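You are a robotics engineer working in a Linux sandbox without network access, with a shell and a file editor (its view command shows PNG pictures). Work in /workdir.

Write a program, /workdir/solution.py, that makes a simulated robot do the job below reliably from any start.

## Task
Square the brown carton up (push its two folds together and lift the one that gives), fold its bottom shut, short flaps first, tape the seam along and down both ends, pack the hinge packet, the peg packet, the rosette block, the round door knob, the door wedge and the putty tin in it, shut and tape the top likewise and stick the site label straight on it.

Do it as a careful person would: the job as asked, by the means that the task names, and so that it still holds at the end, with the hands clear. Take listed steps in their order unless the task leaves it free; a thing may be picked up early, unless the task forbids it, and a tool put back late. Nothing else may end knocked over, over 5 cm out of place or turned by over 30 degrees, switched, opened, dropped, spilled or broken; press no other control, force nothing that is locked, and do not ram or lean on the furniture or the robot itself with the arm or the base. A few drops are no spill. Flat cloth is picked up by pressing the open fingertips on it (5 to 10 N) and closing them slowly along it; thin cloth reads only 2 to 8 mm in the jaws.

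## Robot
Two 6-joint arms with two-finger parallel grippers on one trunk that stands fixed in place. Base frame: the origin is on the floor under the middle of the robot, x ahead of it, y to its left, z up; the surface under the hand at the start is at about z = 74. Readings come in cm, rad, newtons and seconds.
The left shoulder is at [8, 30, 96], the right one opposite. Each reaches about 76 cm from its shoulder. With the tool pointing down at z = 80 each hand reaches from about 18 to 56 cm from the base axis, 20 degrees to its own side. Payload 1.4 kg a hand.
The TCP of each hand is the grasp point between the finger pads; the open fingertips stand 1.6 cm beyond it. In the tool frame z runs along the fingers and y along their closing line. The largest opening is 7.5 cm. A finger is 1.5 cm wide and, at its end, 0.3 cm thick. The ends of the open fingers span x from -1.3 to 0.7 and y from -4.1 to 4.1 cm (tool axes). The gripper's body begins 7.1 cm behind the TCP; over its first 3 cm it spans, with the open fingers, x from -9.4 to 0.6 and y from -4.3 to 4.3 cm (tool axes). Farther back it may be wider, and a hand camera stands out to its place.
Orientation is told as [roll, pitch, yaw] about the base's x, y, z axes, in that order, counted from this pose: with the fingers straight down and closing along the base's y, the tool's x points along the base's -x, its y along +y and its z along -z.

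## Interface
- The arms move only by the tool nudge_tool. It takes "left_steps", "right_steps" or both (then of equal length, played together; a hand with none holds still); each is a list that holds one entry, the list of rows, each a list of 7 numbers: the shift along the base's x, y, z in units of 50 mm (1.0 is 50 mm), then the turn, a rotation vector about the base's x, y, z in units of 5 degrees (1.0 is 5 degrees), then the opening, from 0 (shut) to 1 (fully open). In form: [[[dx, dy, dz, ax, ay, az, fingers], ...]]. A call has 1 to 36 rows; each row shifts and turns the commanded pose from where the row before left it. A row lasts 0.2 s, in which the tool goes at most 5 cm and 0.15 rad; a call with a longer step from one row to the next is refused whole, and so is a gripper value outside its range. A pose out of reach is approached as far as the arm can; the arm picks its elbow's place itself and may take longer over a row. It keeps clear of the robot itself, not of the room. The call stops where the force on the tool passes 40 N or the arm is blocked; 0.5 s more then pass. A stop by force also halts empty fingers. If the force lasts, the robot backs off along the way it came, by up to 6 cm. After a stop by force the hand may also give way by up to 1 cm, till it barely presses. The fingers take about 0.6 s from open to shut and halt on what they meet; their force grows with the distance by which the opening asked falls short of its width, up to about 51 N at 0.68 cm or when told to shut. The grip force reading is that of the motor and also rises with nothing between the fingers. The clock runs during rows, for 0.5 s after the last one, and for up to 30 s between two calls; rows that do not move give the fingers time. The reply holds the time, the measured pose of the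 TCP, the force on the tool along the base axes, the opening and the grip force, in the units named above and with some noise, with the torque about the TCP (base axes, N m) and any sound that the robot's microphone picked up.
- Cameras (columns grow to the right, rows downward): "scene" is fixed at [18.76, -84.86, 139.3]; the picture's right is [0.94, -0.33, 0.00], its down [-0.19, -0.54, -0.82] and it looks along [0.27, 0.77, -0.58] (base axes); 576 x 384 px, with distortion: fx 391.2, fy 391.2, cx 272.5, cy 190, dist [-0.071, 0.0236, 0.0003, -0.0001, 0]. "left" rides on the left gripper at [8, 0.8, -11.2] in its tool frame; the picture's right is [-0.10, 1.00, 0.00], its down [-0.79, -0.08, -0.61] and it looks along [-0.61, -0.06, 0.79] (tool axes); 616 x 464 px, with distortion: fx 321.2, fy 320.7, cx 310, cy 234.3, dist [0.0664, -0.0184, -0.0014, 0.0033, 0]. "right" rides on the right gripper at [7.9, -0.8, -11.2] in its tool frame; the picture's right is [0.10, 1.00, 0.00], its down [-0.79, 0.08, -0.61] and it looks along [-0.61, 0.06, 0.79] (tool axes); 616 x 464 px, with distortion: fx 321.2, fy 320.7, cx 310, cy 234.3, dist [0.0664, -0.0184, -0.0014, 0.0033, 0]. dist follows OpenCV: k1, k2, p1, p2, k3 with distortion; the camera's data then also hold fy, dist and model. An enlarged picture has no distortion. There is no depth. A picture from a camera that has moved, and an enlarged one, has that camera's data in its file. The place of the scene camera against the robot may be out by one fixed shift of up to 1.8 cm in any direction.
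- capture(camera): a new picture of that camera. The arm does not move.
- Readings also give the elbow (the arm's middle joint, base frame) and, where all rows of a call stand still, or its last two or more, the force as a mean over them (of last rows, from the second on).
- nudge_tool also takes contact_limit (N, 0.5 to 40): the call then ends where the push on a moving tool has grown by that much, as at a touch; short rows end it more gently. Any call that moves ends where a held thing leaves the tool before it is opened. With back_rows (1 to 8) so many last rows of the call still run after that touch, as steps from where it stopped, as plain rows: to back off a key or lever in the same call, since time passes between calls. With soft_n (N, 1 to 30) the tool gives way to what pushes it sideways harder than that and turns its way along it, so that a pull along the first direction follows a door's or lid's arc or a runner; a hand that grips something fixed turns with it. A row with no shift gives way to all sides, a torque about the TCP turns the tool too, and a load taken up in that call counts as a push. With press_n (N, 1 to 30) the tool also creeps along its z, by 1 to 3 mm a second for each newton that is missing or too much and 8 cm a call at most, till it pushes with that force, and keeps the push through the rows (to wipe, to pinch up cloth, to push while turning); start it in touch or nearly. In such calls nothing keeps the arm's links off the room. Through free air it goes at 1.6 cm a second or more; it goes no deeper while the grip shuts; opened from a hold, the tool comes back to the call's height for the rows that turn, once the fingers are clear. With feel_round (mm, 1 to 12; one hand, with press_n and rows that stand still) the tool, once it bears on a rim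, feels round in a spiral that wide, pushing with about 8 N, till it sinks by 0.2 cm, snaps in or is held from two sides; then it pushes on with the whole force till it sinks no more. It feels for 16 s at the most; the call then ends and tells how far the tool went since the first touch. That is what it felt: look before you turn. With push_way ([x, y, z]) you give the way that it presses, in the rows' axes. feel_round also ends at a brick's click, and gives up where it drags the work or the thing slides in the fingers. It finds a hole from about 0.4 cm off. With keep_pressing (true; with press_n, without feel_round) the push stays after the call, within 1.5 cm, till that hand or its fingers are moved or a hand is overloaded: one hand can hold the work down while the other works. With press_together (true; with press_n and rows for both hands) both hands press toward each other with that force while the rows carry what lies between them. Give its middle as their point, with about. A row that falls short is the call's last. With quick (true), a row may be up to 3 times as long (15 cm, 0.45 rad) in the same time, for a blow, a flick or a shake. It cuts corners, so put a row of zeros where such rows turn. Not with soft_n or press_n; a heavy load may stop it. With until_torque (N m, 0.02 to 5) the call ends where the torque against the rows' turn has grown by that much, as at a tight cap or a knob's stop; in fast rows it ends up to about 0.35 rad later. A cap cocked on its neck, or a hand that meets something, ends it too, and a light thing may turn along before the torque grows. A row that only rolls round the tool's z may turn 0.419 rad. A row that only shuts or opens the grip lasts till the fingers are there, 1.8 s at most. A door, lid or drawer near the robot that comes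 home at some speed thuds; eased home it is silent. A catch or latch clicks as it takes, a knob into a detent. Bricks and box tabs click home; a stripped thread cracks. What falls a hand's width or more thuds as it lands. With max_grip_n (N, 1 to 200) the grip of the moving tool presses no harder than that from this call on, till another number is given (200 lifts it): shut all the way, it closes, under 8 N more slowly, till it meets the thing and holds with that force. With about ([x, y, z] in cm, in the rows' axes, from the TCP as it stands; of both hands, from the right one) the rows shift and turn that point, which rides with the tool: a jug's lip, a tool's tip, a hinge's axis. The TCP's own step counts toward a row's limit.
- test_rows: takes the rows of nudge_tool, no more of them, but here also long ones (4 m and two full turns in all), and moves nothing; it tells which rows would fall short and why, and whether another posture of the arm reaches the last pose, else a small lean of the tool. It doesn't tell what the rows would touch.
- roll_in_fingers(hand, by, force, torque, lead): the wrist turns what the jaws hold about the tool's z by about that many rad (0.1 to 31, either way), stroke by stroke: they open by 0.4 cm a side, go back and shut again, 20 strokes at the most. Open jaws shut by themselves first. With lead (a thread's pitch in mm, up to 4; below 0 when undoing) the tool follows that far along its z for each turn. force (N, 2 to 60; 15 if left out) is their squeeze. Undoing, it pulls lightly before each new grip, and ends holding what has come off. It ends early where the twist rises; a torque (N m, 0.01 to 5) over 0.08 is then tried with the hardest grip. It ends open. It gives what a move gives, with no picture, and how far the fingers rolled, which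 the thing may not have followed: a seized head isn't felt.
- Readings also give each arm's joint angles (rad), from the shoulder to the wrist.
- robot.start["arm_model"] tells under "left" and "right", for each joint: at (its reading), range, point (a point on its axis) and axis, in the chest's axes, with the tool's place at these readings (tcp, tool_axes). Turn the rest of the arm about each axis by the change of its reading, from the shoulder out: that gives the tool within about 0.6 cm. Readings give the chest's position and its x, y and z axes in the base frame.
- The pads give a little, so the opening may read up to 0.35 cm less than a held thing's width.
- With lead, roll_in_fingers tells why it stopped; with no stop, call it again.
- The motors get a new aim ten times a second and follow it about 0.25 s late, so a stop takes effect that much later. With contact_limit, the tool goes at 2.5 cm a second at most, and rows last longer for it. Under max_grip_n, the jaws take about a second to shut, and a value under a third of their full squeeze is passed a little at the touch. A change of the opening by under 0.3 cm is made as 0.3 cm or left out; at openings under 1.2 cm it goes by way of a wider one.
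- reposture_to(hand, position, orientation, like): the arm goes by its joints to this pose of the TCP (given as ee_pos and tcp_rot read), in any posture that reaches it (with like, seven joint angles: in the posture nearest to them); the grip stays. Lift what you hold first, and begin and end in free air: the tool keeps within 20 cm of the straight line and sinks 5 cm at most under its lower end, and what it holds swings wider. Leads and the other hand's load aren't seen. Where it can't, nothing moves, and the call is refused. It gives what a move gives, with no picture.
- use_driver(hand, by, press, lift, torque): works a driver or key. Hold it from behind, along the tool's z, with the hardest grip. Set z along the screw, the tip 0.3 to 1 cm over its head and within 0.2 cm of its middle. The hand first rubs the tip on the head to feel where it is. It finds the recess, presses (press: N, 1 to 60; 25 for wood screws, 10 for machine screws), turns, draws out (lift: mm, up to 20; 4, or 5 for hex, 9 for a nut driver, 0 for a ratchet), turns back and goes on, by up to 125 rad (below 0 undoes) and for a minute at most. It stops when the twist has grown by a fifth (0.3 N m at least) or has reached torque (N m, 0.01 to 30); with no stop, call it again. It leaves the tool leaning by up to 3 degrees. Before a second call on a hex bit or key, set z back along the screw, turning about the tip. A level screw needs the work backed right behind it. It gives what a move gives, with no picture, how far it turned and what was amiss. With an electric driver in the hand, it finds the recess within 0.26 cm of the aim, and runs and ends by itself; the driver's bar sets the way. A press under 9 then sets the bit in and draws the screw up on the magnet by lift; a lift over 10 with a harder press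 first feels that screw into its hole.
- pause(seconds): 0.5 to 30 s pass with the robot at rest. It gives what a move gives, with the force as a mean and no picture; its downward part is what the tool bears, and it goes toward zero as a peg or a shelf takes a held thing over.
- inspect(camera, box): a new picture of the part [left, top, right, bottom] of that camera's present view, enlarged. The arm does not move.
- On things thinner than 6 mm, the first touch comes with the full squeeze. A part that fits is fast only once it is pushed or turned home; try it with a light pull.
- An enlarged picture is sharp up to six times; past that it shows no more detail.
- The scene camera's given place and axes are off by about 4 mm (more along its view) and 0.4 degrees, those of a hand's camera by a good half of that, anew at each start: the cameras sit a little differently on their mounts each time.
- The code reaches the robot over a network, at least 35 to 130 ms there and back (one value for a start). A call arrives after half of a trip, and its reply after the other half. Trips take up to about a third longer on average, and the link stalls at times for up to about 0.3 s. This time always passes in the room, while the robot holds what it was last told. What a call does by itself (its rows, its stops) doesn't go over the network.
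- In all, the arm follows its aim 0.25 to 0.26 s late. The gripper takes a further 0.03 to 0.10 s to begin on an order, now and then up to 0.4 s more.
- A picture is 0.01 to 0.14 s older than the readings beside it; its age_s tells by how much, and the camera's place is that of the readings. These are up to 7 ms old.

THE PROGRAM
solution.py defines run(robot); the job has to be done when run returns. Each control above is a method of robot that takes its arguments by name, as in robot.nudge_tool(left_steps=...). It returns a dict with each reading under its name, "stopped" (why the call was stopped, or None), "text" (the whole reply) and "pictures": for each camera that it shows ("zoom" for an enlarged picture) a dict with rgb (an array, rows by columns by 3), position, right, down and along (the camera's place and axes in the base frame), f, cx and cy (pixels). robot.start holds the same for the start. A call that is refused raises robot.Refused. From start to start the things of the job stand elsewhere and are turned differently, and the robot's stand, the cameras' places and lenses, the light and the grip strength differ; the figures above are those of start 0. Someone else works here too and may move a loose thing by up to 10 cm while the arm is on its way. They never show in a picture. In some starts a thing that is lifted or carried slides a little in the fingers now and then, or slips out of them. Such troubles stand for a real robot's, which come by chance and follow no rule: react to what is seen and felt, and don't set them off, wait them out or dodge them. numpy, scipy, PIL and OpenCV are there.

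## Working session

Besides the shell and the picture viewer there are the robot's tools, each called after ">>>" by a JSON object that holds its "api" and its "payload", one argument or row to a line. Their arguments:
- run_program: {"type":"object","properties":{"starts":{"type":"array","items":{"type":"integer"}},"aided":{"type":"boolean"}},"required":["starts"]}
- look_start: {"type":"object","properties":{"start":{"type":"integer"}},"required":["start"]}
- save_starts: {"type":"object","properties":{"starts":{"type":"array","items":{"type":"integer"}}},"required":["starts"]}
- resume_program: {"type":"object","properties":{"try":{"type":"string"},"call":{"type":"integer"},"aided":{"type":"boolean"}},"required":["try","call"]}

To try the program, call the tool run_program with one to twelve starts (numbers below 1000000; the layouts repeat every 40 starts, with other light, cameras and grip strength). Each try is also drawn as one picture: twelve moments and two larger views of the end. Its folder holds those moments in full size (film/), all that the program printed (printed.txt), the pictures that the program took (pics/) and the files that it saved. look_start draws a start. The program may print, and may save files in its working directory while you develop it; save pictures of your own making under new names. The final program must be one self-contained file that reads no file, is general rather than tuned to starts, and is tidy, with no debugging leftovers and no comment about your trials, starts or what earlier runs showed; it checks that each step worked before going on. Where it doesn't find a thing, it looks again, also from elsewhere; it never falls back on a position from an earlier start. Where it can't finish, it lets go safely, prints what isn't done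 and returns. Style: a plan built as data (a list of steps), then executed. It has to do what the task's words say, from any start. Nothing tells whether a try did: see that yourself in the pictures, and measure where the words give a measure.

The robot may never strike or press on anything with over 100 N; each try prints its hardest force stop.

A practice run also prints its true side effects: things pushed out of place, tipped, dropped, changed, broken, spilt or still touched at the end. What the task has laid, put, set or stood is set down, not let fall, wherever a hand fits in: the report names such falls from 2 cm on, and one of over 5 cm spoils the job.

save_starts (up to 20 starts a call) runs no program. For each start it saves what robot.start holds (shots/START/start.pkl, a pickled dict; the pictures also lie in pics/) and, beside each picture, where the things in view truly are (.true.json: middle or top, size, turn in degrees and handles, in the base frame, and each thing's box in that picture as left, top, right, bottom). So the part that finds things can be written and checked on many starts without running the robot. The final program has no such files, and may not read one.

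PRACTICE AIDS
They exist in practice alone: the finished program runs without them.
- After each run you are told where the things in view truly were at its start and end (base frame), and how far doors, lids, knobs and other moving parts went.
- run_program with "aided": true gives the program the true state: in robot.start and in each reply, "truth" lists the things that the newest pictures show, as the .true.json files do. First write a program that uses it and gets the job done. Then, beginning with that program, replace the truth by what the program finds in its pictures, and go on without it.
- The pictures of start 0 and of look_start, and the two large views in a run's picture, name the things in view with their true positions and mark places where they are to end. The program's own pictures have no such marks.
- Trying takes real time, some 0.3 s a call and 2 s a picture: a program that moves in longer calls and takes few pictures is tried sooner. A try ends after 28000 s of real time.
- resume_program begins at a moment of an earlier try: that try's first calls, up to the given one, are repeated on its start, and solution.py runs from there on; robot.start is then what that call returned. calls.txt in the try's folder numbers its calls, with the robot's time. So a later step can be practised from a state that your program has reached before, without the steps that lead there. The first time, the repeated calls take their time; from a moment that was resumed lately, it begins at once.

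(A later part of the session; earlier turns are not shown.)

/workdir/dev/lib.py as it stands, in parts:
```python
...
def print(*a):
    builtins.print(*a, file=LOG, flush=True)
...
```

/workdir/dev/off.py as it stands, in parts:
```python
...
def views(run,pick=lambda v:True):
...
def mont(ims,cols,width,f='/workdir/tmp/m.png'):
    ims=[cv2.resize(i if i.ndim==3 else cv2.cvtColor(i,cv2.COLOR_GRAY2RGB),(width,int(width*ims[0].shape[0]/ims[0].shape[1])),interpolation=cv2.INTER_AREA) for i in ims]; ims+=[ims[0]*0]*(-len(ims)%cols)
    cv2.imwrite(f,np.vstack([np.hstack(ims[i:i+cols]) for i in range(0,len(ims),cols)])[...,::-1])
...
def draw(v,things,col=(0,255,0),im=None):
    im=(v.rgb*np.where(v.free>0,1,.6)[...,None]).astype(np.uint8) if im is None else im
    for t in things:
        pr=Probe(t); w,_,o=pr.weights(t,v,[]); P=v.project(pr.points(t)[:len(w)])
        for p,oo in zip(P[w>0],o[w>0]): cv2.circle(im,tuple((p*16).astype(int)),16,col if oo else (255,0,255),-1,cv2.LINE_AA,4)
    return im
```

```bash
cd /workdir; cat src/d_fit.py src/i_label.py; cat dev/x13.py dev/x2.py; cat dev/b.sh
```

```text
# ---------------------------------------------------------------- fitting shapes to pictures

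# Each paint: its tones less those of the table, then how much its brightness, strength and hue may differ.
PAINTS = {'table': (-0.1, 0.001, 0, 0.45, 0.06, 0.07), 'card': (0.0, 0.092, -0.168, 1.1, 0.135, 0.06),
          'blue': (-0.15, -0.35, 0.45, 1.0, 0.35, 0.2), 'green': (-0.3, -0.42, -0.23, 1.0, 0.3, 0.17),
          'mahogany': (-0.15, 0.28, -0.18, 0.9, 0.17, 0.075), 'orange': (-0.25, 0.29, -0.59, 1.0, 0.32, 0.125),
          'pine': (0.35, 0.09, -0.21, 0.75, 0.135, 0.06), 'red': (-0.2, 0.72, -0.1, 1.0, 0.52, 0.16),
          'black': (-0.85, 0.01, 0.02, 0.5, 0.12, 0.12), 'white': (0.75, -0.06, 0.05, 0.35, 0.18, 0.13)}


def tones(rgb):
    """Brightness, redness and blueness of each pixel, on a scale of logarithms."""
    r, g, b = np.moveaxis(np.log(np.asarray(rgb, np.float32) + 6), -1, 0)
    return np.stack([(r + g + b) / 3, r - g, b - g], -1)


def edge_field(view):
    """Each edge of a picture as a thin line of vectors that tell its strength and twice its direction."""
    image = cv2.GaussianBlur(tones(view.rgb) * np.float32([1, 2, 2]), (0, 0), 1.2)
    dx, dy = (np.int16(cv2.Sobel(image, -1, *order) * 500) for order in ((1, 0), (0, 1)))
    gx, gy = dx.astype(np.float32), dy.astype(np.float32)
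    field = np.stack([(gy * gy - gx * gx).sum(-1), (-2 * gx * gy).sum(-1)], -1)
    faint = max(130.0, 2.5 * np.sqrt(np.median(norm(field)[view.free > 0])))
    lines = (cv2.Canny(dx, dy, 0.4 * faint, 0.6 * faint, L2gradient=True) > 0) & (view.free > 0)
    return np.float32(field / (norm(field) + faint ** 2)[..., None] * lines[..., None])


def likeness(tone, paint):
    """From -1 to 1: how well tones, counted from those of the table, suit a paint."""
    middle, leeway = np.reshape(PAINTS[paint], (2, 3))
    off = (tone - np.float32(middle)) @ np.float32(turn(X, heading(middle[1:])) / leeway)
    return 2 / (1 + (off ** 2).sum(-1) ** 2) - 1


def first_hit(eye, points, faces):
    """How far toward each point the line of sight gets before it meets a face (1: at the point)."""
    rays, sides = points - eye, np.cross(faces - eye, np.roll(faces, -1, 1) - eye)
    within = (rays @ sides.reshape(-1, 3).T).reshape(len(rays), -1, 4)
    normals = np.cross(faces[:, 2] - faces[:, 0], faces[:, 3] - faces[:, 1])
    share = ((faces[:, 0] - eye) * normals).sum(-1) / (rays @ normals.T + 1e-9)
    return np.where(((within >= 0).all(-1) | (within <= 0).all(-1)) & (share > 0), share, np.inf).min(-1)


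class Probe:
    """Short strokes on the edges of a thing and spots on its faces, with which pictures are tested for it."""

    def __init__(self, thing):
        faces, edges, paints = thing.shape()
        self.step = np.clip(norm(edges[:, 1] - edges[:, 0]).sum() / 300, 0.8, 2.0)
        counts = np.ceil(norm(edges[:, 1] - edges[:, 0]) / self.step).astype(int)
        self.edge = np.repeat(np.arange(len(edges)), counts)
        self.share = np.concatenate([(np.arange(n) + 0.5) / n for n in counts])[:, None]
        shares = (0.12, 0.5, 0.88) if len(faces) < 25 else (0.25, 0.75)
        self.blend = np.array([((1 - u) * (1 - v), u * (1 - v), u * v, (1 - u) * v) for u in shares for v in shares])
        self.paints = np.repeat(paints, len(self.blend))
        self.length = (norm(edges[:, 1] - edges[:, 0]) / np.maximum(counts, 1))[self.edge]

    def points(self, thing):
        """The middles of the strokes, a point a little along each, and the spots."""
        faces, edges, _ = thing.shape()
        a, b = edges[self.edge].transpose(1, 0, 2)
        middles = a + (b - a) * self.share
        return np.vstack([middles, middles + (b - a) * 0.02, (self.blend @ faces).reshape(-1, 3)])

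    def weights(self, thing, view, others):
        """How much each stroke and spot counts in a picture, and which strokes lie on the thing's outline."""
        faces, n = thing.shape()[0], len(self.edge)
        points = self.points(thing)
        rays = points - view.eye
        shown = first_hit(view.eye, points, np.vstack([faces, *others])) > 1 - 0.1 / norm(rays)
        shown &= view.sample(view.free, points[None])[0] > 0
        across = np.cross(points[n:2 * n] - points[:n], rays[:n])
        seen = norm(across) / (norm(points[n:2 * n] - points[:n]) * norm(rays[:n]) + 1e-9)
        across *= 0.5 / (norm(across)[:, None] + 1e-9)
        outline = np.any([np.isinf(first_hit(view.eye, points[:n] + s * across, faces)) for s in (1, -1)], 0)
        normals = np.repeat(np.cross(faces[:, 2] - faces[:, 0], faces[:, 3] - faces[:, 1]), len(self.blend), 0)
        area = np.abs((normals * rays[2 * n:]).sum(-1)) / norm(rays[2 * n:])
        return shown[:n] * seen * self.length * np.where(outline, 1, 0.6), shown[2 * n:] * area * self.paints.astype(bool), outline

    def test(self, view, points, blur, strokes, spots):
        """For many placings of the points: how well each chosen stroke meets an edge and each spot its paint."""
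        n, width = len(self.edge), max(0.9, blur * view.lens[0, 0] / norm(points[0].mean(0) - view.eye))
        parts = np.array_split(points[:, np.r_[strokes, strokes + n, spots + 2 * n]], len(points) // 40)
        pixels = np.nan_to_num(np.vstack([np.float32(view.project(part)) for part in parts]), nan=-99)
        at, along, spot = np.split(pixels, [len(strokes), 2 * len(strokes)], 1)
        way = (along - at).view(np.complex64)[..., 0] ** 2
        field = view.blurred('edges', width, at) * 2.5 * width
        met = np.clip((field[..., 0] * way.real + field[..., 1] * way.imag) / (np.abs(way) + 1e-12), -0.3, 1)
        suited = np.zeros(spot.shape[:2])
        for paint in set(self.paints[spots]):
            suited[:, self.paints[spots] == paint] = view.blurred(paint, width, spot[:, self.paints[spots] == paint])
        return met, suited


def merit_of(edges, paint, length, dull):
    """Above 0 where a long enough outline shows as edges and the faces show in their paint."""
    return min(edges - 0.22, (paint - dull) / 2, (length - 8) / 40, 0.06) + 0.1 * (edges + paint - 1)


def fit(thing, views, spread, others=(), paint=1.0):
    """Shifts, turns and bends a thing, by about the given spreads, till it best suits the pictures; returns it with its merit."""
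    probe, chance, spread = Probe(thing), np.random.default_rng(1), np.r_[spread, np.zeros(8 - len(spread))]
    free, others = np.flatnonzero(spread), [other.shape()[0] for other in others]
    dull = 0.3 if isinstance(thing, Carton) and thing.skew > -80 else 0.45
    crowd = chance.normal(size=(2000, 8)) * spread * chance.choice([0.2, 0.5, 1], (2000, 1))
    best = crowd[0] = np.zeros(8)
    for blur in np.geomspace(np.clip(spread[0] / 3, 0.6, 1.6), 0.1, 13):
        now, change = thing.varied(best), crowd - best
        base = probe.points(now)
        terms, ways, unit_ = [np.ones(len(crowd))], [base], np.zeros(8)
        for k in free:
            if k < 2:
                terms, ways, unit_[k] = terms + [change[:, k]], ways + [0 * base + np.eye(3)[k]], 1
            else:
                half, whole = (probe.points(now.varied(np.eye(8)[k] * angle)) - base for angle in (20, 40))
                sine, bow = np.tensordot(np.linalg.inv([[sin(a), 1 - cos(a)] for a in (20, 40)]), [half, whole], 1)
                terms, ways = terms + [sin(change[:, k]), 1 - cos(change[:, k])], ways + [sine, bow]
                unit_[k] = 90 / max(norm(sine).max(), 2.0)
        points = np.tensordot(np.float32(terms).T, np.float32(ways), 1)
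        edges, faces, totals = np.zeros((len(crowd), 2)), np.zeros(len(crowd)), np.full(3, 1e-6)
        for view in views:
            on_edges, on_faces, outline = probe.weights(now, view, others)
            strokes, spots = np.flatnonzero(on_edges), np.flatnonzero(on_faces * paint)
            if len(strokes):
                met, suited = probe.test(view, points, blur, strokes, spots)
                weights = np.column_stack([on_edges, on_edges * outline])[strokes]
                edges, faces, totals = edges + met @ weights, faces + suited @ on_faces[spots], totals + [*weights.sum(0), on_faces.sum()]
        score = edges[:, 0] / totals[0] + paint * faces / totals[2] - 0.004 * ((crowd[:, free] / spread[free]) ** 2).sum(1)
        order = np.argsort(-score)
        best, merit = crowd[order[0]], merit_of(edges[order[0], 1] / totals[1], (1 + faces[order[0]] / totals[2]) / 2, totals[1], dull)
        steps = chance.normal(size=(300, 8)) * (chance.random((300, 8)) < 0.55) * unit_ * blur * chance.choice([0.3, 0.8, 2], (300, 1))
        steps[:, 4:] += chance.normal(size=(300, 4)) * spread[4:] * (chance.random((300, 4)) < 0.08)
        crowd = np.vstack([crowd[order[:10]], crowd[order[np.int32(chance.exponential(40 * blur, 300)) % 300]] + steps])
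    return thing.varied(best), merit


# ---------------------------------------------------------------- the label

class Label:
    """The label, running from one end along a heading; it slopes down by an angle, and by its curl more at the far end."""

    def __init__(self, end, yaw, slope=0.0, curl=0.0):
        self.end, self.yaw, self.slope, self.curl = end, yaw, slope, curl
        angles = slope + curl * vec(0, 0.55, 0.85, 1)[:, None]
        self.spine = end + np.cumsum([NONE, *(2.85 * (cos(angles) * (turn(Z, yaw) @ X) - sin(angles) * Z))], 0)
        self.centre = self.spine[2]

    def varied(self, change):
        end = self.end + vec(*change[:2], 0) + change[4] / 10 * unit(self.spine[1] - self.end)
        return Label(end, self.yaw + change[2], self.slope + change[3], self.curl)

    def shape(self):
        left, right = (self.spine + side * turn(Z, self.yaw) @ Y for side in (3.8, -3.8))
        rim = np.vstack([left, right[::-1]])
        return np.stack([left[:-1], left[1:], right[1:], right[:-1]], 1), np.stack([rim, np.roll(rim, -1, 0)], 1), np.array(['white'] * 4)


def label_grip(yaw, tilt, aside):
    """Tool axes for holding the end of a label that runs along a heading, with that end bent up by the tilt."""
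    F = turn(Z, yaw) @ turn(Y, tilt)
    return frame(F @ vec(cos(aside), sin(aside), 0), F @ Z)


def lower_tip(p, R, opening):
    """The waypoint with the tip of the lower finger at p."""
    return tip(p + opening / 2 * R[:, 1], R), R, opening / 7.5


def held_label(tips, yaw, tilt):
    return Label(tips - 1.8 * turn(Z, yaw) @ turn(Y, tilt) @ X, yaw, tilt, 18)


def take_label(bot):
    """Slips a finger under the end of the label that stands out from the feeder, pinches it and peels the label off."""
    def stages(tilt, aside):
        ahead, R = feeder.axes[:, 0], label_grip(feeder.yaw, tilt, aside)
        end = level(feeder.centre - 6.7 * ahead, TABLE + 7.5)
        below = (1.5 * sin(tilt) + depth * cos(tilt)) * Z
        offsets = -1.5 * ahead - below, 1.5 * cos(tilt) * ahead - below, 1.5 * ahead + 0.2 * Z
        return [lower_tip(end + offset, R, (2.1 + depth) / cos(tilt)) for offset in offsets]

    def merit(grip):
        return min(2.0, *(clearance(bot, 'right', (p, R), 7.5 * opening, blocks_of(bot, 'feeder')) for p, R, opening in stages(*grip)))

    bot.right.hold(None)
    feeder, depth = find(bot, 'feeder', hands=['right']), 1.4 if 'label grip' in bot.known else 0.8
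    tilt, aside = max([(tilt, aside) for tilt in range(25, 70, 5) for aside in (0, 15)], key=merit)
    way, ahead = stages(tilt, aside), feeder.axes[:, 0]
    p, R, opening = way[-1]
    travel(bot, right=(way[0][0] + 4 * Z, R, way[0][2]))
    bot.known['target'] = 'feeder'
    bot.go('right', way[0], step=1.5, settle=2)
    spy_label(bot, 'before')
    bot.go('right', *way[1:], step=0.5, rest=1)
    spy_label(bot, 'under')
    bot.go('right', *[(p - 3.75 * opening * share * R[:, 1], R, opening * (1 - share)) for share in (0.25, 0.5, 0.75, 1)], rest=3)
    spy_label(bot, 'pinched')
    p = bot.right.aim[0]
    bot.go('right', (p + 3.6 * ahead + 7.7 * Z,), (p + 3.6 * ahead + 14 * Z,), step=0.8)
    spy_label(bot, 'off')
    rim = held_label(p + 1.6 * R[:, 2], feeder.yaw, tilt).shape()[1][:, 0]
    bot.right.hold('label', balls((rim - p) @ R, 1.5))
    bot.known['label grip'] = aside


def sight_label(bot, expected, spread):
    """Fits the label and the carton to the same pictures, from the left end; returns both."""
    views, poses = [], [eyeing(expected.centre, expected.yaw - 180 + aside, slope, distance)
                        for aside in (0, 15, 30) for slope, distance in ((48, 32), (58, 30), (40, 36))]
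    for pose in sorted(poses, key=lambda pose: -min(0.02, reach('left', [pose])))[:3]:
        travel(bot, left=(*pose, 1))
        views.append(bot.look('left'))
        label, merit = fit(expected, views, spread)
        box, shown = fit(bot.things['carton'], views, [1, 1, 3], [label])
        note('   label', merit, merit.parts, (label.end - expected.end).round(1), label.yaw - expected.yaw, label.slope - expected.slope, '| box', shown, shown.parts, box.place - bot.things['carton'].place, box.yaw - bot.things['carton'].yaw)
        if merit > 0:
            return label, box if shown > 0.07 else bot.things['carton']
    raise Trouble('the label is not where it should be')


def over_label(label, distance, opening, up, push=0.0):
    """The waypoint with the left fingertips over a flat label, so far from its right end."""
    along = turn(Z, label.yaw) @ X
    R = end_on(along, 25)
    return tip(label.end + distance * along + up * Z, R), R, opening / 7.5, -push * Z


def dab(bot, label, distances, opening):
    """Presses the label down spot by spot: fingertips do not slide on it."""
    travel(bot, left=over_label(label, distances[0], opening, 3)[:3])
    bot.go('left', *[over_label(label, distance, opening, up, push) for distance in distances
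                     for up, push in ((1.4, 0), (0, 0), (0, 10), (0, 10), (0, 0), (1.4, 0))], step=1.4)


def label_place(box):
    return Label(box.centre + (WALL + CARD) * Z - box.axes @ vec(3.9, 5.7, 0), box.yaw + 90)


def lay_label(bot):
    """Lays the label on the near half of the top, free end first. The left fingers hold it while the right ones
    draw off its glue."""
    require(bot.right.holds, 'the label is lost')
    goal = label_place(find(bot, 'carton', hands=['left']))
    R, label = label_grip(goal.yaw, 35, bot.known['label grip']), held_label(NONE, goal.yaw, 35)
    travel(bot, right=(tip(goal.spine[-1] - label.spine[-1] + 2.8 * Z, R), R, 0))
    bot.go('right', bot.right.aim, settle=2)
    tips = bot.right.tips()
    label, box = sight_label(bot, held_label(tips, goal.yaw, 35), [1, 0.3, 5, 4, 10])
    spy_label(bot, 'hover')
    goal = label_place(box)
    F, along = turn(Z, goal.yaw - label.yaw), box.axes[:, 1]
    R, start = F @ R, goal.spine[-1] + F @ (tips - label.spine[-1])
    bot.go('right', (tip(start + 1.8 * Z, R), R), settle=2)
    spy_label(bot, 'over')
    foot = level(start, goal.end[2]) + (goal.spine[-1] - start) @ along * along
    angles = line(np.degrees(np.arcsin(unit(start - foot)[2])), 4, 6)
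    way = [foot + norm(start - foot) * (sin(angle) * Z - cos(angle) * along) for angle in angles]
    bot.go('right', *[(tip(p, R),) for p in way], step=0.5, rest=1)
    spy_label(bot, 'laid')
    dab(bot, goal, (10.2, 8.5, 6.8, 5), 5.5)
    bot.go('left', over_label(goal, 5, 5.5, 0), over_label(goal, 5, 5.5, 0, 12), step=1)
    bot.right.hold(None)
    bot.known['label'] = goal
    bot.go('right', lower_tip(way[-1], R, 1.4), rest=3)
    bot.go('right', lower_tip(way[-1] - 5 * along, R, 1.4), step=0.5)
    spy_label(bot, 'drawn')
    bot.move([over_label(goal, 5, 5.5, 0), over_label(goal, 5, 5.5, 3)], [lower_tip(way[-1] - 9 * along + 6 * Z, R, 1.4)], step=1.5)


def press_label(bot):
    """Presses the whole label down, then looks whether it lies flat and straight on the top."""
    label, _ = sight_label(bot, bot.known['label'], [1.5, 1.5, 5])
    dab(bot, label, (10.7, 3.5, 2.1, 0.7), 5.5)
    dab(bot, label, line(0.7, 10.7, 7), 1.8)
    spy_label(bot, 'done')
    label, box = sight_label(bot, label, [1, 1, 4])
    require(abs(wrap(label.yaw - box.yaw - 90)) < 6, 'the label is not straight', Doubt)
    require(box.block().distance(label.shape()[1][:, 0]).max() < 0.3, 'the label is not wholly on the carton', Doubt)
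def far(bot):
    for name in sorted(ITEMS, key=lambda n: -norm(bot.things[n].centre - vec(6, 30, TABLE)))[:2]:
        if name in bot.known.setdefault('farred', []): continue
        for _ in range(2):
            note('FAR', name, bot.things[name].centre, norm(bot.things[name].centre - vec(6, 30, TABLE)))
            if norm(bot.things[name].centre - vec(6, 30, TABLE)) < 55: break
            with suppress(Shifted): bring_nearer(bot, [bot.things[name]])
        bot.known['farred'].append(name)
def run(robot): dev_play(robot, PLAN[:2] + [('far', [(always, far)])], 4)
def run(robot): dev_play(robot, PLAN)
#!/bin/bash
cd /workdir; cat src/*.py dev/aid.py dev/truth.py "$@" > solution.py; python3 -m py_compile solution.py
```

```bash
cd /workdir; cat dev/aid.py | head -120; cat dev/ed.py; cat dev/s.sh; grep -n "FAR\|slipped\|FAILED\|ways\|knob" runs/125_start222/log.txt | cut -c1-220 | tail -40
```

```text
# ================================================================ DEV ONLY
import builtins, resource, copy, glob, pickle, time, traceback
np.set_printoptions(precision=2, suppress=True, linewidth=170, legacy='1.25')
DRY = globals().get('DRY', False)
LOG = open('log.txt', 'w'); LAG = open('lag.txt', 'w')
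import sys, types
SOL = sys.modules['sol'] = types.ModuleType('sol')
Thing.tilt = np.zeros(2)
for _c in (Thing, Carton, Label): _c.__module__ = 'sol'; setattr(SOL, _c.__name__, _c)
def note(*a):
    builtins.print(*[round(float(v), 2) if isinstance(v, (float, np.floating)) else v for v in a], file=LOG, flush=True)
class Proxy:
    def __init__(s, robot):
        s.robot, s.start, s.Refused = robot, robot.start, robot.Refused
        s.truth, s.fresh, s.calls, s.last, s.t, s.reply = {}, {}, 0, 0, robot.start['t'], robot.start
        s.take(robot.start)
    def take(s, r):
        if r.get('truth'):
            s.fresh = {t['name']: t for t in r['truth']}; s.truth.update(s.fresh)
        if 'left_ee_pos' in r:
            s.t, s.last, s.reply = r['t'], s.calls, r
            odd = [l for l in r['text'].split('\n') if l and not l.startswith(('t:', 'left_', 'right_', 'chest', 'stops so far', 'left joints allow', 'right joints allow'))]
            if odd: note('   !! t=%.0f' % s.t, ' | '.join(odd)[:240], '||', r['stopped'] or '')
        return r
    def __getattr__(s, name):
        def call(**k):
            try: r = getattr(s.robot, name)(**k)
            except s.Refused as e: note('   !! REFUSED', name, str(e)[:200]); raise
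            s.calls += 1
            return s.take(r)
        return call
VIEWS = []
class DevBot(Bot):
    def look(b, camera):
        v = Bot.look(b, camera)
        v.truth, v.t, v.tag, v.sum = b.robot.fresh, b.robot.t, b.known.get('tag'), int(v.rgb.sum())
        VIEWS.append(v)
        if 'survey' not in b.known and len(VIEWS) > 22: VIEWS[:-30] = [o if isinstance(o, dict) else light(o) for o in VIEWS[:-30]]
        for old in VIEWS[22:-8]: getattr(old, 'maps', {}).clear()
        return v
    def send(b, goals):
        b.goal = {h: g[-1] for h, g in goals.items()}
        return Bot.send(b, goals)
    def take(b, reply):
        Bot.take(b, reply)
        for h, (p, R, _) in getattr(b, 'goal', {}).items() if not DRY else ():
            a = b.arm[h]; d, r = norm(p - a.read_at[0]), np.degrees(norm(rotvec(R @ a.read_at[1].T)))
            if d > 2.5 or r > 6 or reply['stopped']: builtins.print(b.robot.calls, f"t={reply['t']:.1f}", b.known.get('tag'), h, f'dp={d:.1f} dR={r:.1f}', np.degrees(joints(h, p, R)[0] - joints(h, *a.read_at)[0]).round(1), np.degrees(joints(h, p, R)[0]).round(), reply[h + '_contact_force'], (reply['stopped'] or '')[:60], file=LAG, flush=True)
        return reply
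    def solve(b, hand, p, R, opening):
        if DRY: DRY(b, hand, p, R, opening)
        return Bot.solve(b, hand, p, R, opening) if not DRY else joints(hand, p, R)[0]
def show(b, tag='', hands=HANDS):
    if DRY: return
    for h in hands:
        a = b.arm[h]; p, R = a.pose(); r = b.robot.reply
        note(f"[{tag}] t={b.robot.t:.0f} {h[0]} p={p.round(1)} dp={(p - a.aim[0]).round(1)} dR={np.degrees(rotvec(R @ a.aim[1].T)).round(0)} P={a.felt().round(1)} op={a.opening} q={np.degrees(a.angles()).round().astype(int)} lag={np.degrees(joints(h, *a.sent)[0] + a.offset - a.angles()).round().astype(int)}")
def light(v):
    if isinstance(v, dict): return v
    w = copy.copy(v); w.rgb = w.free = w.maps = None; w.shape = v.rgb.shape if v.rgb is not None else v.shape
    return w.__dict__
class Stop(BaseException): pass
class Merit(float): pass
_merit_of = merit_of
def merit_of(*a):
    m = Merit(_merit_of(*a)); m.parts = np.round(a[:3], 2); return m
def dev_play(robot, plan, attempts=3):
    global ATTEMPTS, recover
    ATTEMPTS = attempts
    P = Proxy(robot); b = DevBot(P); first = [0]; snaps = {}
    if P.t > .2:
        found = [(abs(t - P.t) + sum(norm(v['at'][h] - b.arm[h].read_at[0]) for h in HANDS), -i, t, f)
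                 for i, f in enumerate(sorted(glob.glob('/workdir/runs/*/index.pkl'))) for t, v in pickle.load(open(f, 'rb')).items()]
        gap, _, t, f = min(found); S = pickle.load(open(f.replace('index', 'state'), 'rb'))[t]
        note('resumed', f, t, gap, S['name'])
        for h in HANDS: b.arm[h].__dict__.update(S['arms'][h])
        b.known, first[0], P.calls, P.truth = S['known'], S['k'] + 1, S['call'], {**S['truth'], **P.truth}
        b.things, b.lost = S['things'], S.get('lost', {})
        first[0] = globals().get('FIRST', first[0]); b.known['mend'] = S['name'].startswith('FAILED')
    def snap(k, name):
        known = {n: v for n, v in b.known.items() if n not in ('survey', 'last views')}
        snaps[P.t] = copy.deepcopy(dict(at={h: b.arm[h].read_at[0] for h in HANDS}, arms={h: b.arm[h].__dict__ for h in HANDS}, known=known, things=b.things, lost=b.lost, k=k, name=name, call=P.last, truth=P.truth))
    def wrap_step(k, step, k0):
        def action(b, *args):
            b.known['tag'] = step.__name__; t0 = time.process_time(); first[0] = 0
            try: step(b, *args)
            except Exception as e:
                note('FAILED in', k, step.__name__, 't=%.0f call=%d' % (P.t, P.last), repr(e), '' if isinstance(e, Trouble) else traceback.format_exc()[-600:], '|', ' < '.join(f'{f.name}:{f.lineno}' for f in traceback.extract_tb(e.__traceback__)[:0:-1]))
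                if DRY: builtins.print('FAILED in', step.__name__, traceback.format_exc()[-700:] if not isinstance(e, Trouble) else e); raise Stop
                snap(k0[0] - 1, 'FAILED ' + step.__name__); show(b, 'fail'); P.capture(camera='scene')
                if not isinstance(e, (Trouble, P.Refused)) or P.t > globals().get('LIMIT', 3000): raise Stop
                raise
            note(f'== {k} {step.__name__} t={P.t:.1f} call={P.last} cpu={time.process_time() - t0:.0f} mb={resource.getrusage(0).ru_maxrss // 1024}')
            if DRY: DRY(b, None, step.__name__)
            elif k >= 0: snap(k, step.__name__)
        return action
    k, k0, plain = 0, [0], recover; recover = wrap_step(-1, plain, k0)
    try:
        for aim, steps in plan:
            k0[0] = k; wrapped = [((lambda b, c=c, i=k + i: i >= first[0] and c(b)), wrap_step(k + i, a, k0), *args) for i, (c, a, *args) in enumerate(steps)]
            k += len(steps)
            if k <= first[0]: continue
            if b.known.pop('mend', False): wrapped.insert(0, (lambda b, once=[1]: once and once.pop(), recover))
            trouble = carry_out(b, aim, wrapped)
            if trouble:
                note('GAVE UP', aim, repr(trouble))
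                if not isinstance(trouble, Doubt): break
        else: wrap_step(k, let_go, k0)(b); note('ALL DONE')
    except (Stop, Trouble): pass
    recover = plain
    if not DRY:
        pickle.dump(snaps, open('state.pkl', 'wb')); pickle.dump({t: dict(at=v['at']) for t, v in snaps.items()}, open('index.pkl', 'wb'))
        pickle.dump(dict(views=[light(v) for v in VIEWS], truth=P.truth, offset={h: b.arm[h].offset for h in HANDS}), open('views.pkl', 'wb'))
def sub(f,*pairs):
    f='/workdir/'+f if '/' in f else '/workdir/src/'+f; s=open(f).read()
    for a,b in zip(pairs[::2],pairs[1::2]):
        assert s.count(a)==1,(f,a,s.count(a)); s=s.replace(a,b)
    open(f,'w').write(s)
def redo(f,name,text):
    """replace a top-level def"""
    import re
    f='/workdir/'+f if '/' in f else '/workdir/src/'+f; s=open(f).read(); m=re.search(r'^(def|class) '+name+r'\b.*?(?=^\S|\Z)',s,re.S|re.M); assert m,name
    tail=s[m.end():]; open(f,'w').write(s[:m.start()]+text.strip('\n')+('\n\n\n' if tail else '\n')+tail)
#!/bin/bash
cd /workdir/runs; n=${1:-$(ls | tail -1 | cut -c1-3)}; for d in ${n}_*; do echo "$d $(grep '^==' $d/log.txt | tail -1) $(grep -h 'FAILED\|ALL DONE' $d/log.txt | sed "s,Trouble,,; s,| *require:[0-9]* <,<,; s,:[0-9]*,,g" | cut -c1-150)"; done
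5:FAR round door knob [73.43 19.74 75.95] 68.24
6:set by round door knob (0, 55, 0.0) 0 [34.98 37.76 75.95] 45
7:   seen round door knob [73.7 19.6] 0 m=0.07[ 0.51  0.61 22.82] | err [-0.1  0.1] 0
12:FAILED in 2 far t=101 call=49 Trouble('the round door knob has slipped from the fingers')  | lose:321 < send:301 < send:2579 < move:346 < travel:862 < set_down:2068 < set_by:2096 < bring_nearer:2223 < far:2750
15:   seen round door knob [77.9 19.3] 0 m=0.08[  0.41   0.75 110.34] | err [0.3 0.1] 0
16:   ways round door knob [-0.003, -0.019] truth {'name': 'round door knob', 'centre': [75.9, 23.0, 75.9], 'size': [4.8, 4.8, 3.9], 'yaw': -154.0, 'tilt': 180, 'foot_top_z': [74.0, 77.9]}
17:   seen round door knob [78.5 19. ] 0 m=-0.00 | err [ 0.9 -0.1] 0
18:   seen round door knob [78.1 19.4] 0 m=0.08[  0.42   0.77 115.14] | err [0.4 0.2] 0
19:   ways round door knob [-0.086, -0.08] truth {'name': 'round door knob', 'centre': [75.9, 23.0, 75.9], 'size': [4.8, 4.8, 3.9], 'yaw': -154.0, 'tilt': 180, 'foot_top_z': [74.0, 77.9]}
20:   seen round door knob [79.1 19.1] 80 m=-0.08 | err [ 1.4 -0.1] 0
21:FAILED in -1 recover t=238 call=134 Trouble('the round door knob is not found')  | require:38 < recover:2430
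24:   seen round door knob [78.  19.3] 0 m=0.07[  0.37   0.75 111.23] | err [0.3 0.1] 0
25:   ways round door knob [-0.089, -0.134] truth {'name': 'round door knob', 'centre': [75.9, 23.0, 75.9], 'size': [4.8, 4.8, 3.9], 'yaw': -154.0, 'tilt': 180, 'foot_top_z': [74.0, 77.9]}
26:   seen round door knob [80.4 19. ] 0 m=-0.09 | err [ 2.7 -0.2] 0
27:   seen round door knob [77.2 19.3] 92 m=0.08[  0.43   0.77 122.95] | err [-0.5  0.1] 0
28:   ways round door knob [0.006, -0.008] truth {'name': 'round door knob', 'centre': [75.9, 23.0, 75.9], 'size': [4.8, 4.8, 3.9], 'yaw': -154.0, 'tilt': 180, 'foot_top_z': [74.0, 77.9]}
29:   seen round door knob [79.  19.3] 0 m=0.01 | err [1.3 0.1] 0
32:FAR round door knob [78.97 19.28 75.95] 73.78
33:   seen round door knob [77.8 19.6] 0 m=0.07[ 0.48  0.62 21.19] | err [0.1 0.4] 0
34:FAILED in 2 far t=402 call=224 Trouble('the left hand cannot reach [79. 19. 82.]')  | require:38 < solve:358 < solve:2588 < move:338 < go:384 < drag:2205 < bring_nearer:2224 < far:2750
39:FAR round door knob [77.79 19.57 75.95] 72.57
40:   seen round door knob [82.6 18.5] 0 m=0.06[ 0.4   0.63 24.57] | err [ 4.9 -0.7] 0
41:   seen round door knob [75.6 19.7] 0 m=0.08[ 0.49  0.74 24.93] | err [-2.1  0.5] 0
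42:   seen round door knob [86.9 19.2] 0 m=0.07[ 0.38  0.7  25.36] | err [ 9.2 -0. ] 0
43:   seen round door knob [76.1 17.3] 0 m=-0.18[ 0.07  0.7  22.79] | err [-1.6 -1.9] 0
44:   seen round door knob [73.2 20.1] 0 m=-0.08[ 0.16  0.61 46.56] | err [-4.5  0.9] 0
45:   seen round door knob [83.6 19.1] 0 m=-0.08[ 0.18  0.45 69.6 ] | err [ 5.9 -0.1] 0
48:   seen round door knob [77.3 19.6] 59 m=0.06[ 0.31  0.65 79.32] | err [-0.4  0.4] -0
49:   ways round door knob [0.019, 0.045] truth {'name': 'round door knob', 'centre': [75.9, 23.0, 75.9], 'size': [4.8, 4.8, 3.9], 'yaw': -154.0, 'tilt': 180, 'foot_top_z': [74.0, 77.9]}
50:   seen round door knob [76.4 19.7] 69 m=0.04 | err [-1.3  0.5] -0
51:FAILED in 2 far t=512 call=278 Trouble('the left hand cannot reach [78. 19. 81.]')  | require:38 < solve:358 < solve:2588 < move:338 < go:384 < drag:2205 < bring_nearer:2224 < far:2750
```

```bash
cd /workdir; sed -n 1,200p dev/off.py | cut -c1-220; ls runs/125_start222/pics | tail -30; sed -n 1,60p dev/truth.py | cut -c1-200
```

```text
"""offline: from off import *  -> all of src + views(run)"""
import sys,glob,pickle,os,json,time,numpy as np
np.set_printoptions(precision=2,suppress=True,linewidth=170,legacy='1.25')
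exec(''.join(open(f).read() for f in sorted(glob.glob('/workdir/src/*.py'))))
def note(*a): print(*a)
import types
SOL = sys.modules['sol'] = types.ModuleType('sol')
Thing.tilt = np.zeros(2)
for _c in (Thing, Carton, Label): _c.__module__ = 'sol'; setattr(SOL, _c.__name__, _c)
def views(run,pick=lambda v:True):
    d=f'/workdir/runs/{run}'; D=pickle.load(open(d+'/views.pkl','rb'))
    if not os.path.exists(d+'/sums.pkl'): pickle.dump({int(cv2.imread(f).sum()):f for f in glob.glob(d+'/pics/*.png')},open(d+'/sums.pkl','wb'))
    S=pickle.load(open(d+'/sums.pkl','rb')); out=[]
    for w in D['views']:
        v=View.__new__(View); v.__dict__.update(w)
        if not pick(v) or v.sum not in S: continue
        v.file=S[v.sum]; v.rgb=cv2.imread(v.file)[...,::-1].copy(); v.free=np.full(v.rgb.shape[:2],255,np.uint8)
        v.maps={}
        if v.camera in HANDS: cv2.fillPoly(v.free,[FINGER_OUTLINE],0)
        if hasattr(v,'table'): v.hide_arms()
        out.append(v)
    return out,D
def mont(ims,cols,width,f='/workdir/tmp/m.png'):
    ims=[cv2.resize(i if i.ndim==3 else cv2.cvtColor(i,cv2.COLOR_GRAY2RGB),(width,int(width*ims[0].shape[0]/ims[0].shape[1])),interpolation=cv2.INTER_AREA) for i in ims]; ims+=[ims[0]*0]*(-len(ims)%cols)
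    cv2.imwrite(f,np.vstack([np.hstack(ims[i:i+cols]) for i in range(0,len(ims),cols)])[...,::-1])
def recal(run):
    """survey views of a run, calibrated afresh (cached)"""
    V,D=views(run); f=f'/workdir/runs/{run}/cal.pkl'; V=V[:22]
    if not os.path.exists(f):
        for v in V: v.eye,v.axes=v.given
        found,_=adjust(V[1:]); V[0].correct(None,found['scene'][1]); pickle.dump((found,[(v.eye,v.axes) for v in V]),open(f,'wb'))
    found,P=pickle.load(open(f,'rb'))
    for v,p in zip(V,P): v.eye,v.axes=p; v.arms={h:(q+found[h][0],o) for h,(q,o) in v.arms.items()}
    return V,D
def poly(im,v,P,col=(0,255,0),k=1,closed=True):
    P=np.array(P); Q=np.vstack([np.linspace(a,b,12) for a,b in zip(P,np.roll(P,-1,0))][:None if closed else -1]); px=v.project(Q)*k+(k-1)/2
    for a,b in zip(px,px[1:]):
        if np.isfinite(a+b).all() and abs(a).max()<1e4: cv2.line(im,tuple((a*16).astype(int)),tuple((b*16).astype(int)),col,1,cv2.LINE_AA,4)
def drawblock(im,v,t,col=(0,255,0),k=1):
    C=lambda z:[t.centre+t.axes@(t.size/2*vec(a,b,z)) for a,b in((1,1),(1,-1),(-1,-1),(-1,1))]
    poly(im,v,C(1),col,k); poly(im,v,C(-1),col,k)
    for a,b in zip(C(1),C(-1)): poly(im,v,[a,b],col,k,False)
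def snap(run,name,nth=0):
    S=[s for s in pickle.load(open(f'/workdir/runs/{run}/state.pkl','rb')).values() if s['name']==name][nth]
    b=Bot.__new__(Bot); b.arm={h:Arm.__new__(Arm) for h in HANDS}
    for h in HANDS: b.arm[h].__dict__.update(S['arms'][h])
    b.left,b.right=b.arm['left'],b.arm['right']; b.things,b.known=S['things'],S['known']; return b

def draw(v,things,col=(0,255,0),im=None):
    im=(v.rgb*np.where(v.free>0,1,.6)[...,None]).astype(np.uint8) if im is None else im
    for t in things:
        pr=Probe(t); w,_,o=pr.weights(t,v,[]); P=v.project(pr.points(t)[:len(w)])
        for p,oo in zip(P[w>0],o[w>0]): cv2.circle(im,tuple((p*16).astype(int)),16,col if oo else (255,0,255),-1,cv2.LINE_AA,4)
    return im
279_left.json
279_left.png
282_left.json
282_left.png
284_left.json
284_left.png
286_left.json
286_left.png
288_left.json
288_left.png
290_left.json
290_left.png
292_left.json
292_left.png
294_left.json
294_left.png
297_left.json
297_left.png
299_left.json
299_left.png
301_left.json
301_left.png
305_left.json
305_left.png
307_left.json
307_left.png
309_left.json
309_left.png
311_scene.json
311_scene.png


# ================================================================ DEV: truth stand-ins
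def true_carton(P, like):
    return true_carton_(P.fresh, like) or true_carton_(P.truth, like)
def true_carton_(T, like):
    """Carton from the truth, labelled like the expected one."""
    T = {tuple(n.split()[2:]): t for n, t in T.items() if n.startswith('brown carton') and 'inside' not in n}
    sk = [t['now'] if 'back' not in n else 180 - t['now'] for n, t in T.items() if n[-1:] == ('wall',)]
    skew = (np.mean(sk) if sk else like.skew + 90) - 90
    names = ('left', 'right', 'front', 'back')
    ang = lambda end: [T[(w, end, 'flap')]['now'] if (w, end, 'flap') in T else np.nan for w in names]
    c = Carton((0, 0), 0, 0, skew, np.nan_to_num(ang('bottom')), np.nan_to_num(ang('top')))
    own = c.own_panels().mean(1)
    keys = [('left', 'wall'), ('right', 'wall'), (), ('back', 'wall')] + [(w, e, 'flap') for e in ('bottom', 'top') for w in names]
    use = [i for i, k in enumerate(keys) if k in T]
    if len(use) < 3: return None
    A, B = own[use], np.array([T[keys[i]]['centre'] for i in use])
    C = Rotation.align_vectors(B - B.mean(0), A - A.mean(0))[0].as_matrix(); m = B.mean(0) - C @ A.mean(0)
    best = None
    for F, order in ((np.eye(3), [0, 1, 2, 3]), (np.diag([-1., -1, 1]), [1, 0, 3, 2]), (np.diag([-1., 1, -1]), [0, 1, 3, 2]), (np.diag([1., -1, -1]), [1, 0, 2, 3])):
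        fit = np.trace(like.axes.T @ C @ F)
        if best is None or fit > best[0]: best = (fit, F, order)
    _, F, order = best; C = C @ F; flip = F[2, 2] < 0
    up, lo = [np.array(ang(e))[order] for e in (('top', 'bottom') if flip else ('bottom', 'top'))]
    out = Carton(m, heading(C[:, 1]) - 90, like.pitch, -skew if flip else skew, np.where(np.isnan(up), like.upper, up), np.where(np.isnan(lo), like.lower, lo))
    out.yaw = wrap(out.yaw)
    return out, m[2] - out.centre[2], np.degrees(norm(rotvec(out.axes.T @ C)))
def tell(c, dz=0, tilt=0):
    return f'xy={c.place[:2].round(1)} yaw={c.yaw:.0f} skew={c.skew:.0f} up={c.upper.round().astype(int)} lo={c.lower.round().astype(int)}' + (f' DZ={dz:.1f} TILT={tilt:.0f}' if abs(dz) > .3 or tilt >
def spy(bot, tag, hands=()):
    if DRY: return
    r = true_carton(bot.robot, bot.things['carton']) if bot.robot.truth else None
    note(f'   <{tag}> t={bot.robot.t:.0f}', tell(to_robot(bot, r[0]), *r[1:]) if r else '', 'op', bot.left.opening, bot.right.opening)
    if hands: show(bot, tag, hands)
ALIAS = {'gun': 'blue tape gun', 'feeder': 'site label'}
def true_thing(T, name):
    t = T.get(ALIAS.get(name, name))
    if not t: return None
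    p = vec(*t['centre'])
    if name == 'feeder': return Thing(SIZES[name], p + turn(Z, t['yaw'] + 90) @ X, t['yaw'] + 90, name=name)
    return Thing(SIZES[name], p, t['yaw'], t['foot_top_z'][0], name=name)
def to_robot(bot, t):
    tf = bot.known.get('tf', NONE); F = turn(Z, tf[2])
    if isinstance(t, Carton): return t.but(place=F @ t.place + vec(*tf[:2], 0), yaw=t.yaw + tf[2])
    return Thing(t.size, F @ t.centre + vec(*tf[:2], 0), t.yaw + tf[2], t.foot, t.name)
def seen(bot, name, thing, merit, views=()):
    for v in views: v.expect, v.found, v.name = bot.things[name], thing, name
    s, P = '', bot.robot
    if name == 'carton':
        r = true_carton(P, thing) if P.truth else None
        if not r and 'brown carton' in P.truth and not views:
            c = P.truth['brown carton']; r = Carton(vec(*c['centre']) + 8.5 * turn(Z, c['yaw']) @ X, c['yaw'] + 90, -90, -88), 0, 0
        if r and 'tf' not in bot.known:
            d = wrap(thing.yaw - r[0].yaw); bot.known['tf'] = np.r_[(thing.place - turn(Z, d) @ r[0].place)[:2], d]; note('tf', bot.known['tf'], 'edges', np.round(bot.known['edges']))
        if r:
            t = to_robot(bot, r[0]); s = f' | err {(thing.place - t.place)[:2].round(1)} {wrap(thing.yaw - t.yaw):.0f} sk {thing.skew - t.skew:.0f} fl {(thing.upper - t.upper).round().astype(int)} lo 
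        return note(f'   seen {tell(thing).split(" lo=")[0]} m={merit:.2f}{getattr(merit, "parts", "")}{s}')
    t = true_thing(P.truth, name)
    if t:
```

```bash
cd /workdir; cat > tmp/q1.py <<'E'
import sys; sys.path.insert(0,'/workdir/dev')
from off import *
V,D=views('125_start222', lambda v: getattr(v,'name',None)=='round door knob')
print(len(V),[round(v.t) for v in V])
ims=[draw(v,[v.found]) for v in V[-12:]]
mont(ims,4,400)
E
timeout 100 python3 tmp/q1.py
```

```text
122 [85, 115, 115, 117, 117, 121, 121, 125, 125, 133, 133, 135, 135, 139, 139, 141, 141, 145, 145, 147, 147, 149, 149, 170, 171, 172, 179, 179, 181, 181, 185, 185, 189, 189, 197, 197, 200, 200, 203, 203, 205, 205, 209, 209, 211, 211, 213, 213, 236, 237, 238, 252, 252, 254, 254, 258, 258, 262, 262, 270, 270, 272, 272, 275, 275, 277, 277, 282, 282, 284, 284, 286, 286, 307, 308, 309, 316, 316, 318, 318, 322, 322, 326, 326, 334, 334, 336, 336, 340, 340, 342, 342, 346, 346, 348, 348, 350, 350, 381, 382, 383, 402, 424, 428, 432, 436, 438, 439, 445, 447, 451, 455, 462, 465, 468, 470, 474, 476, 478, 502, 503, 504]
```

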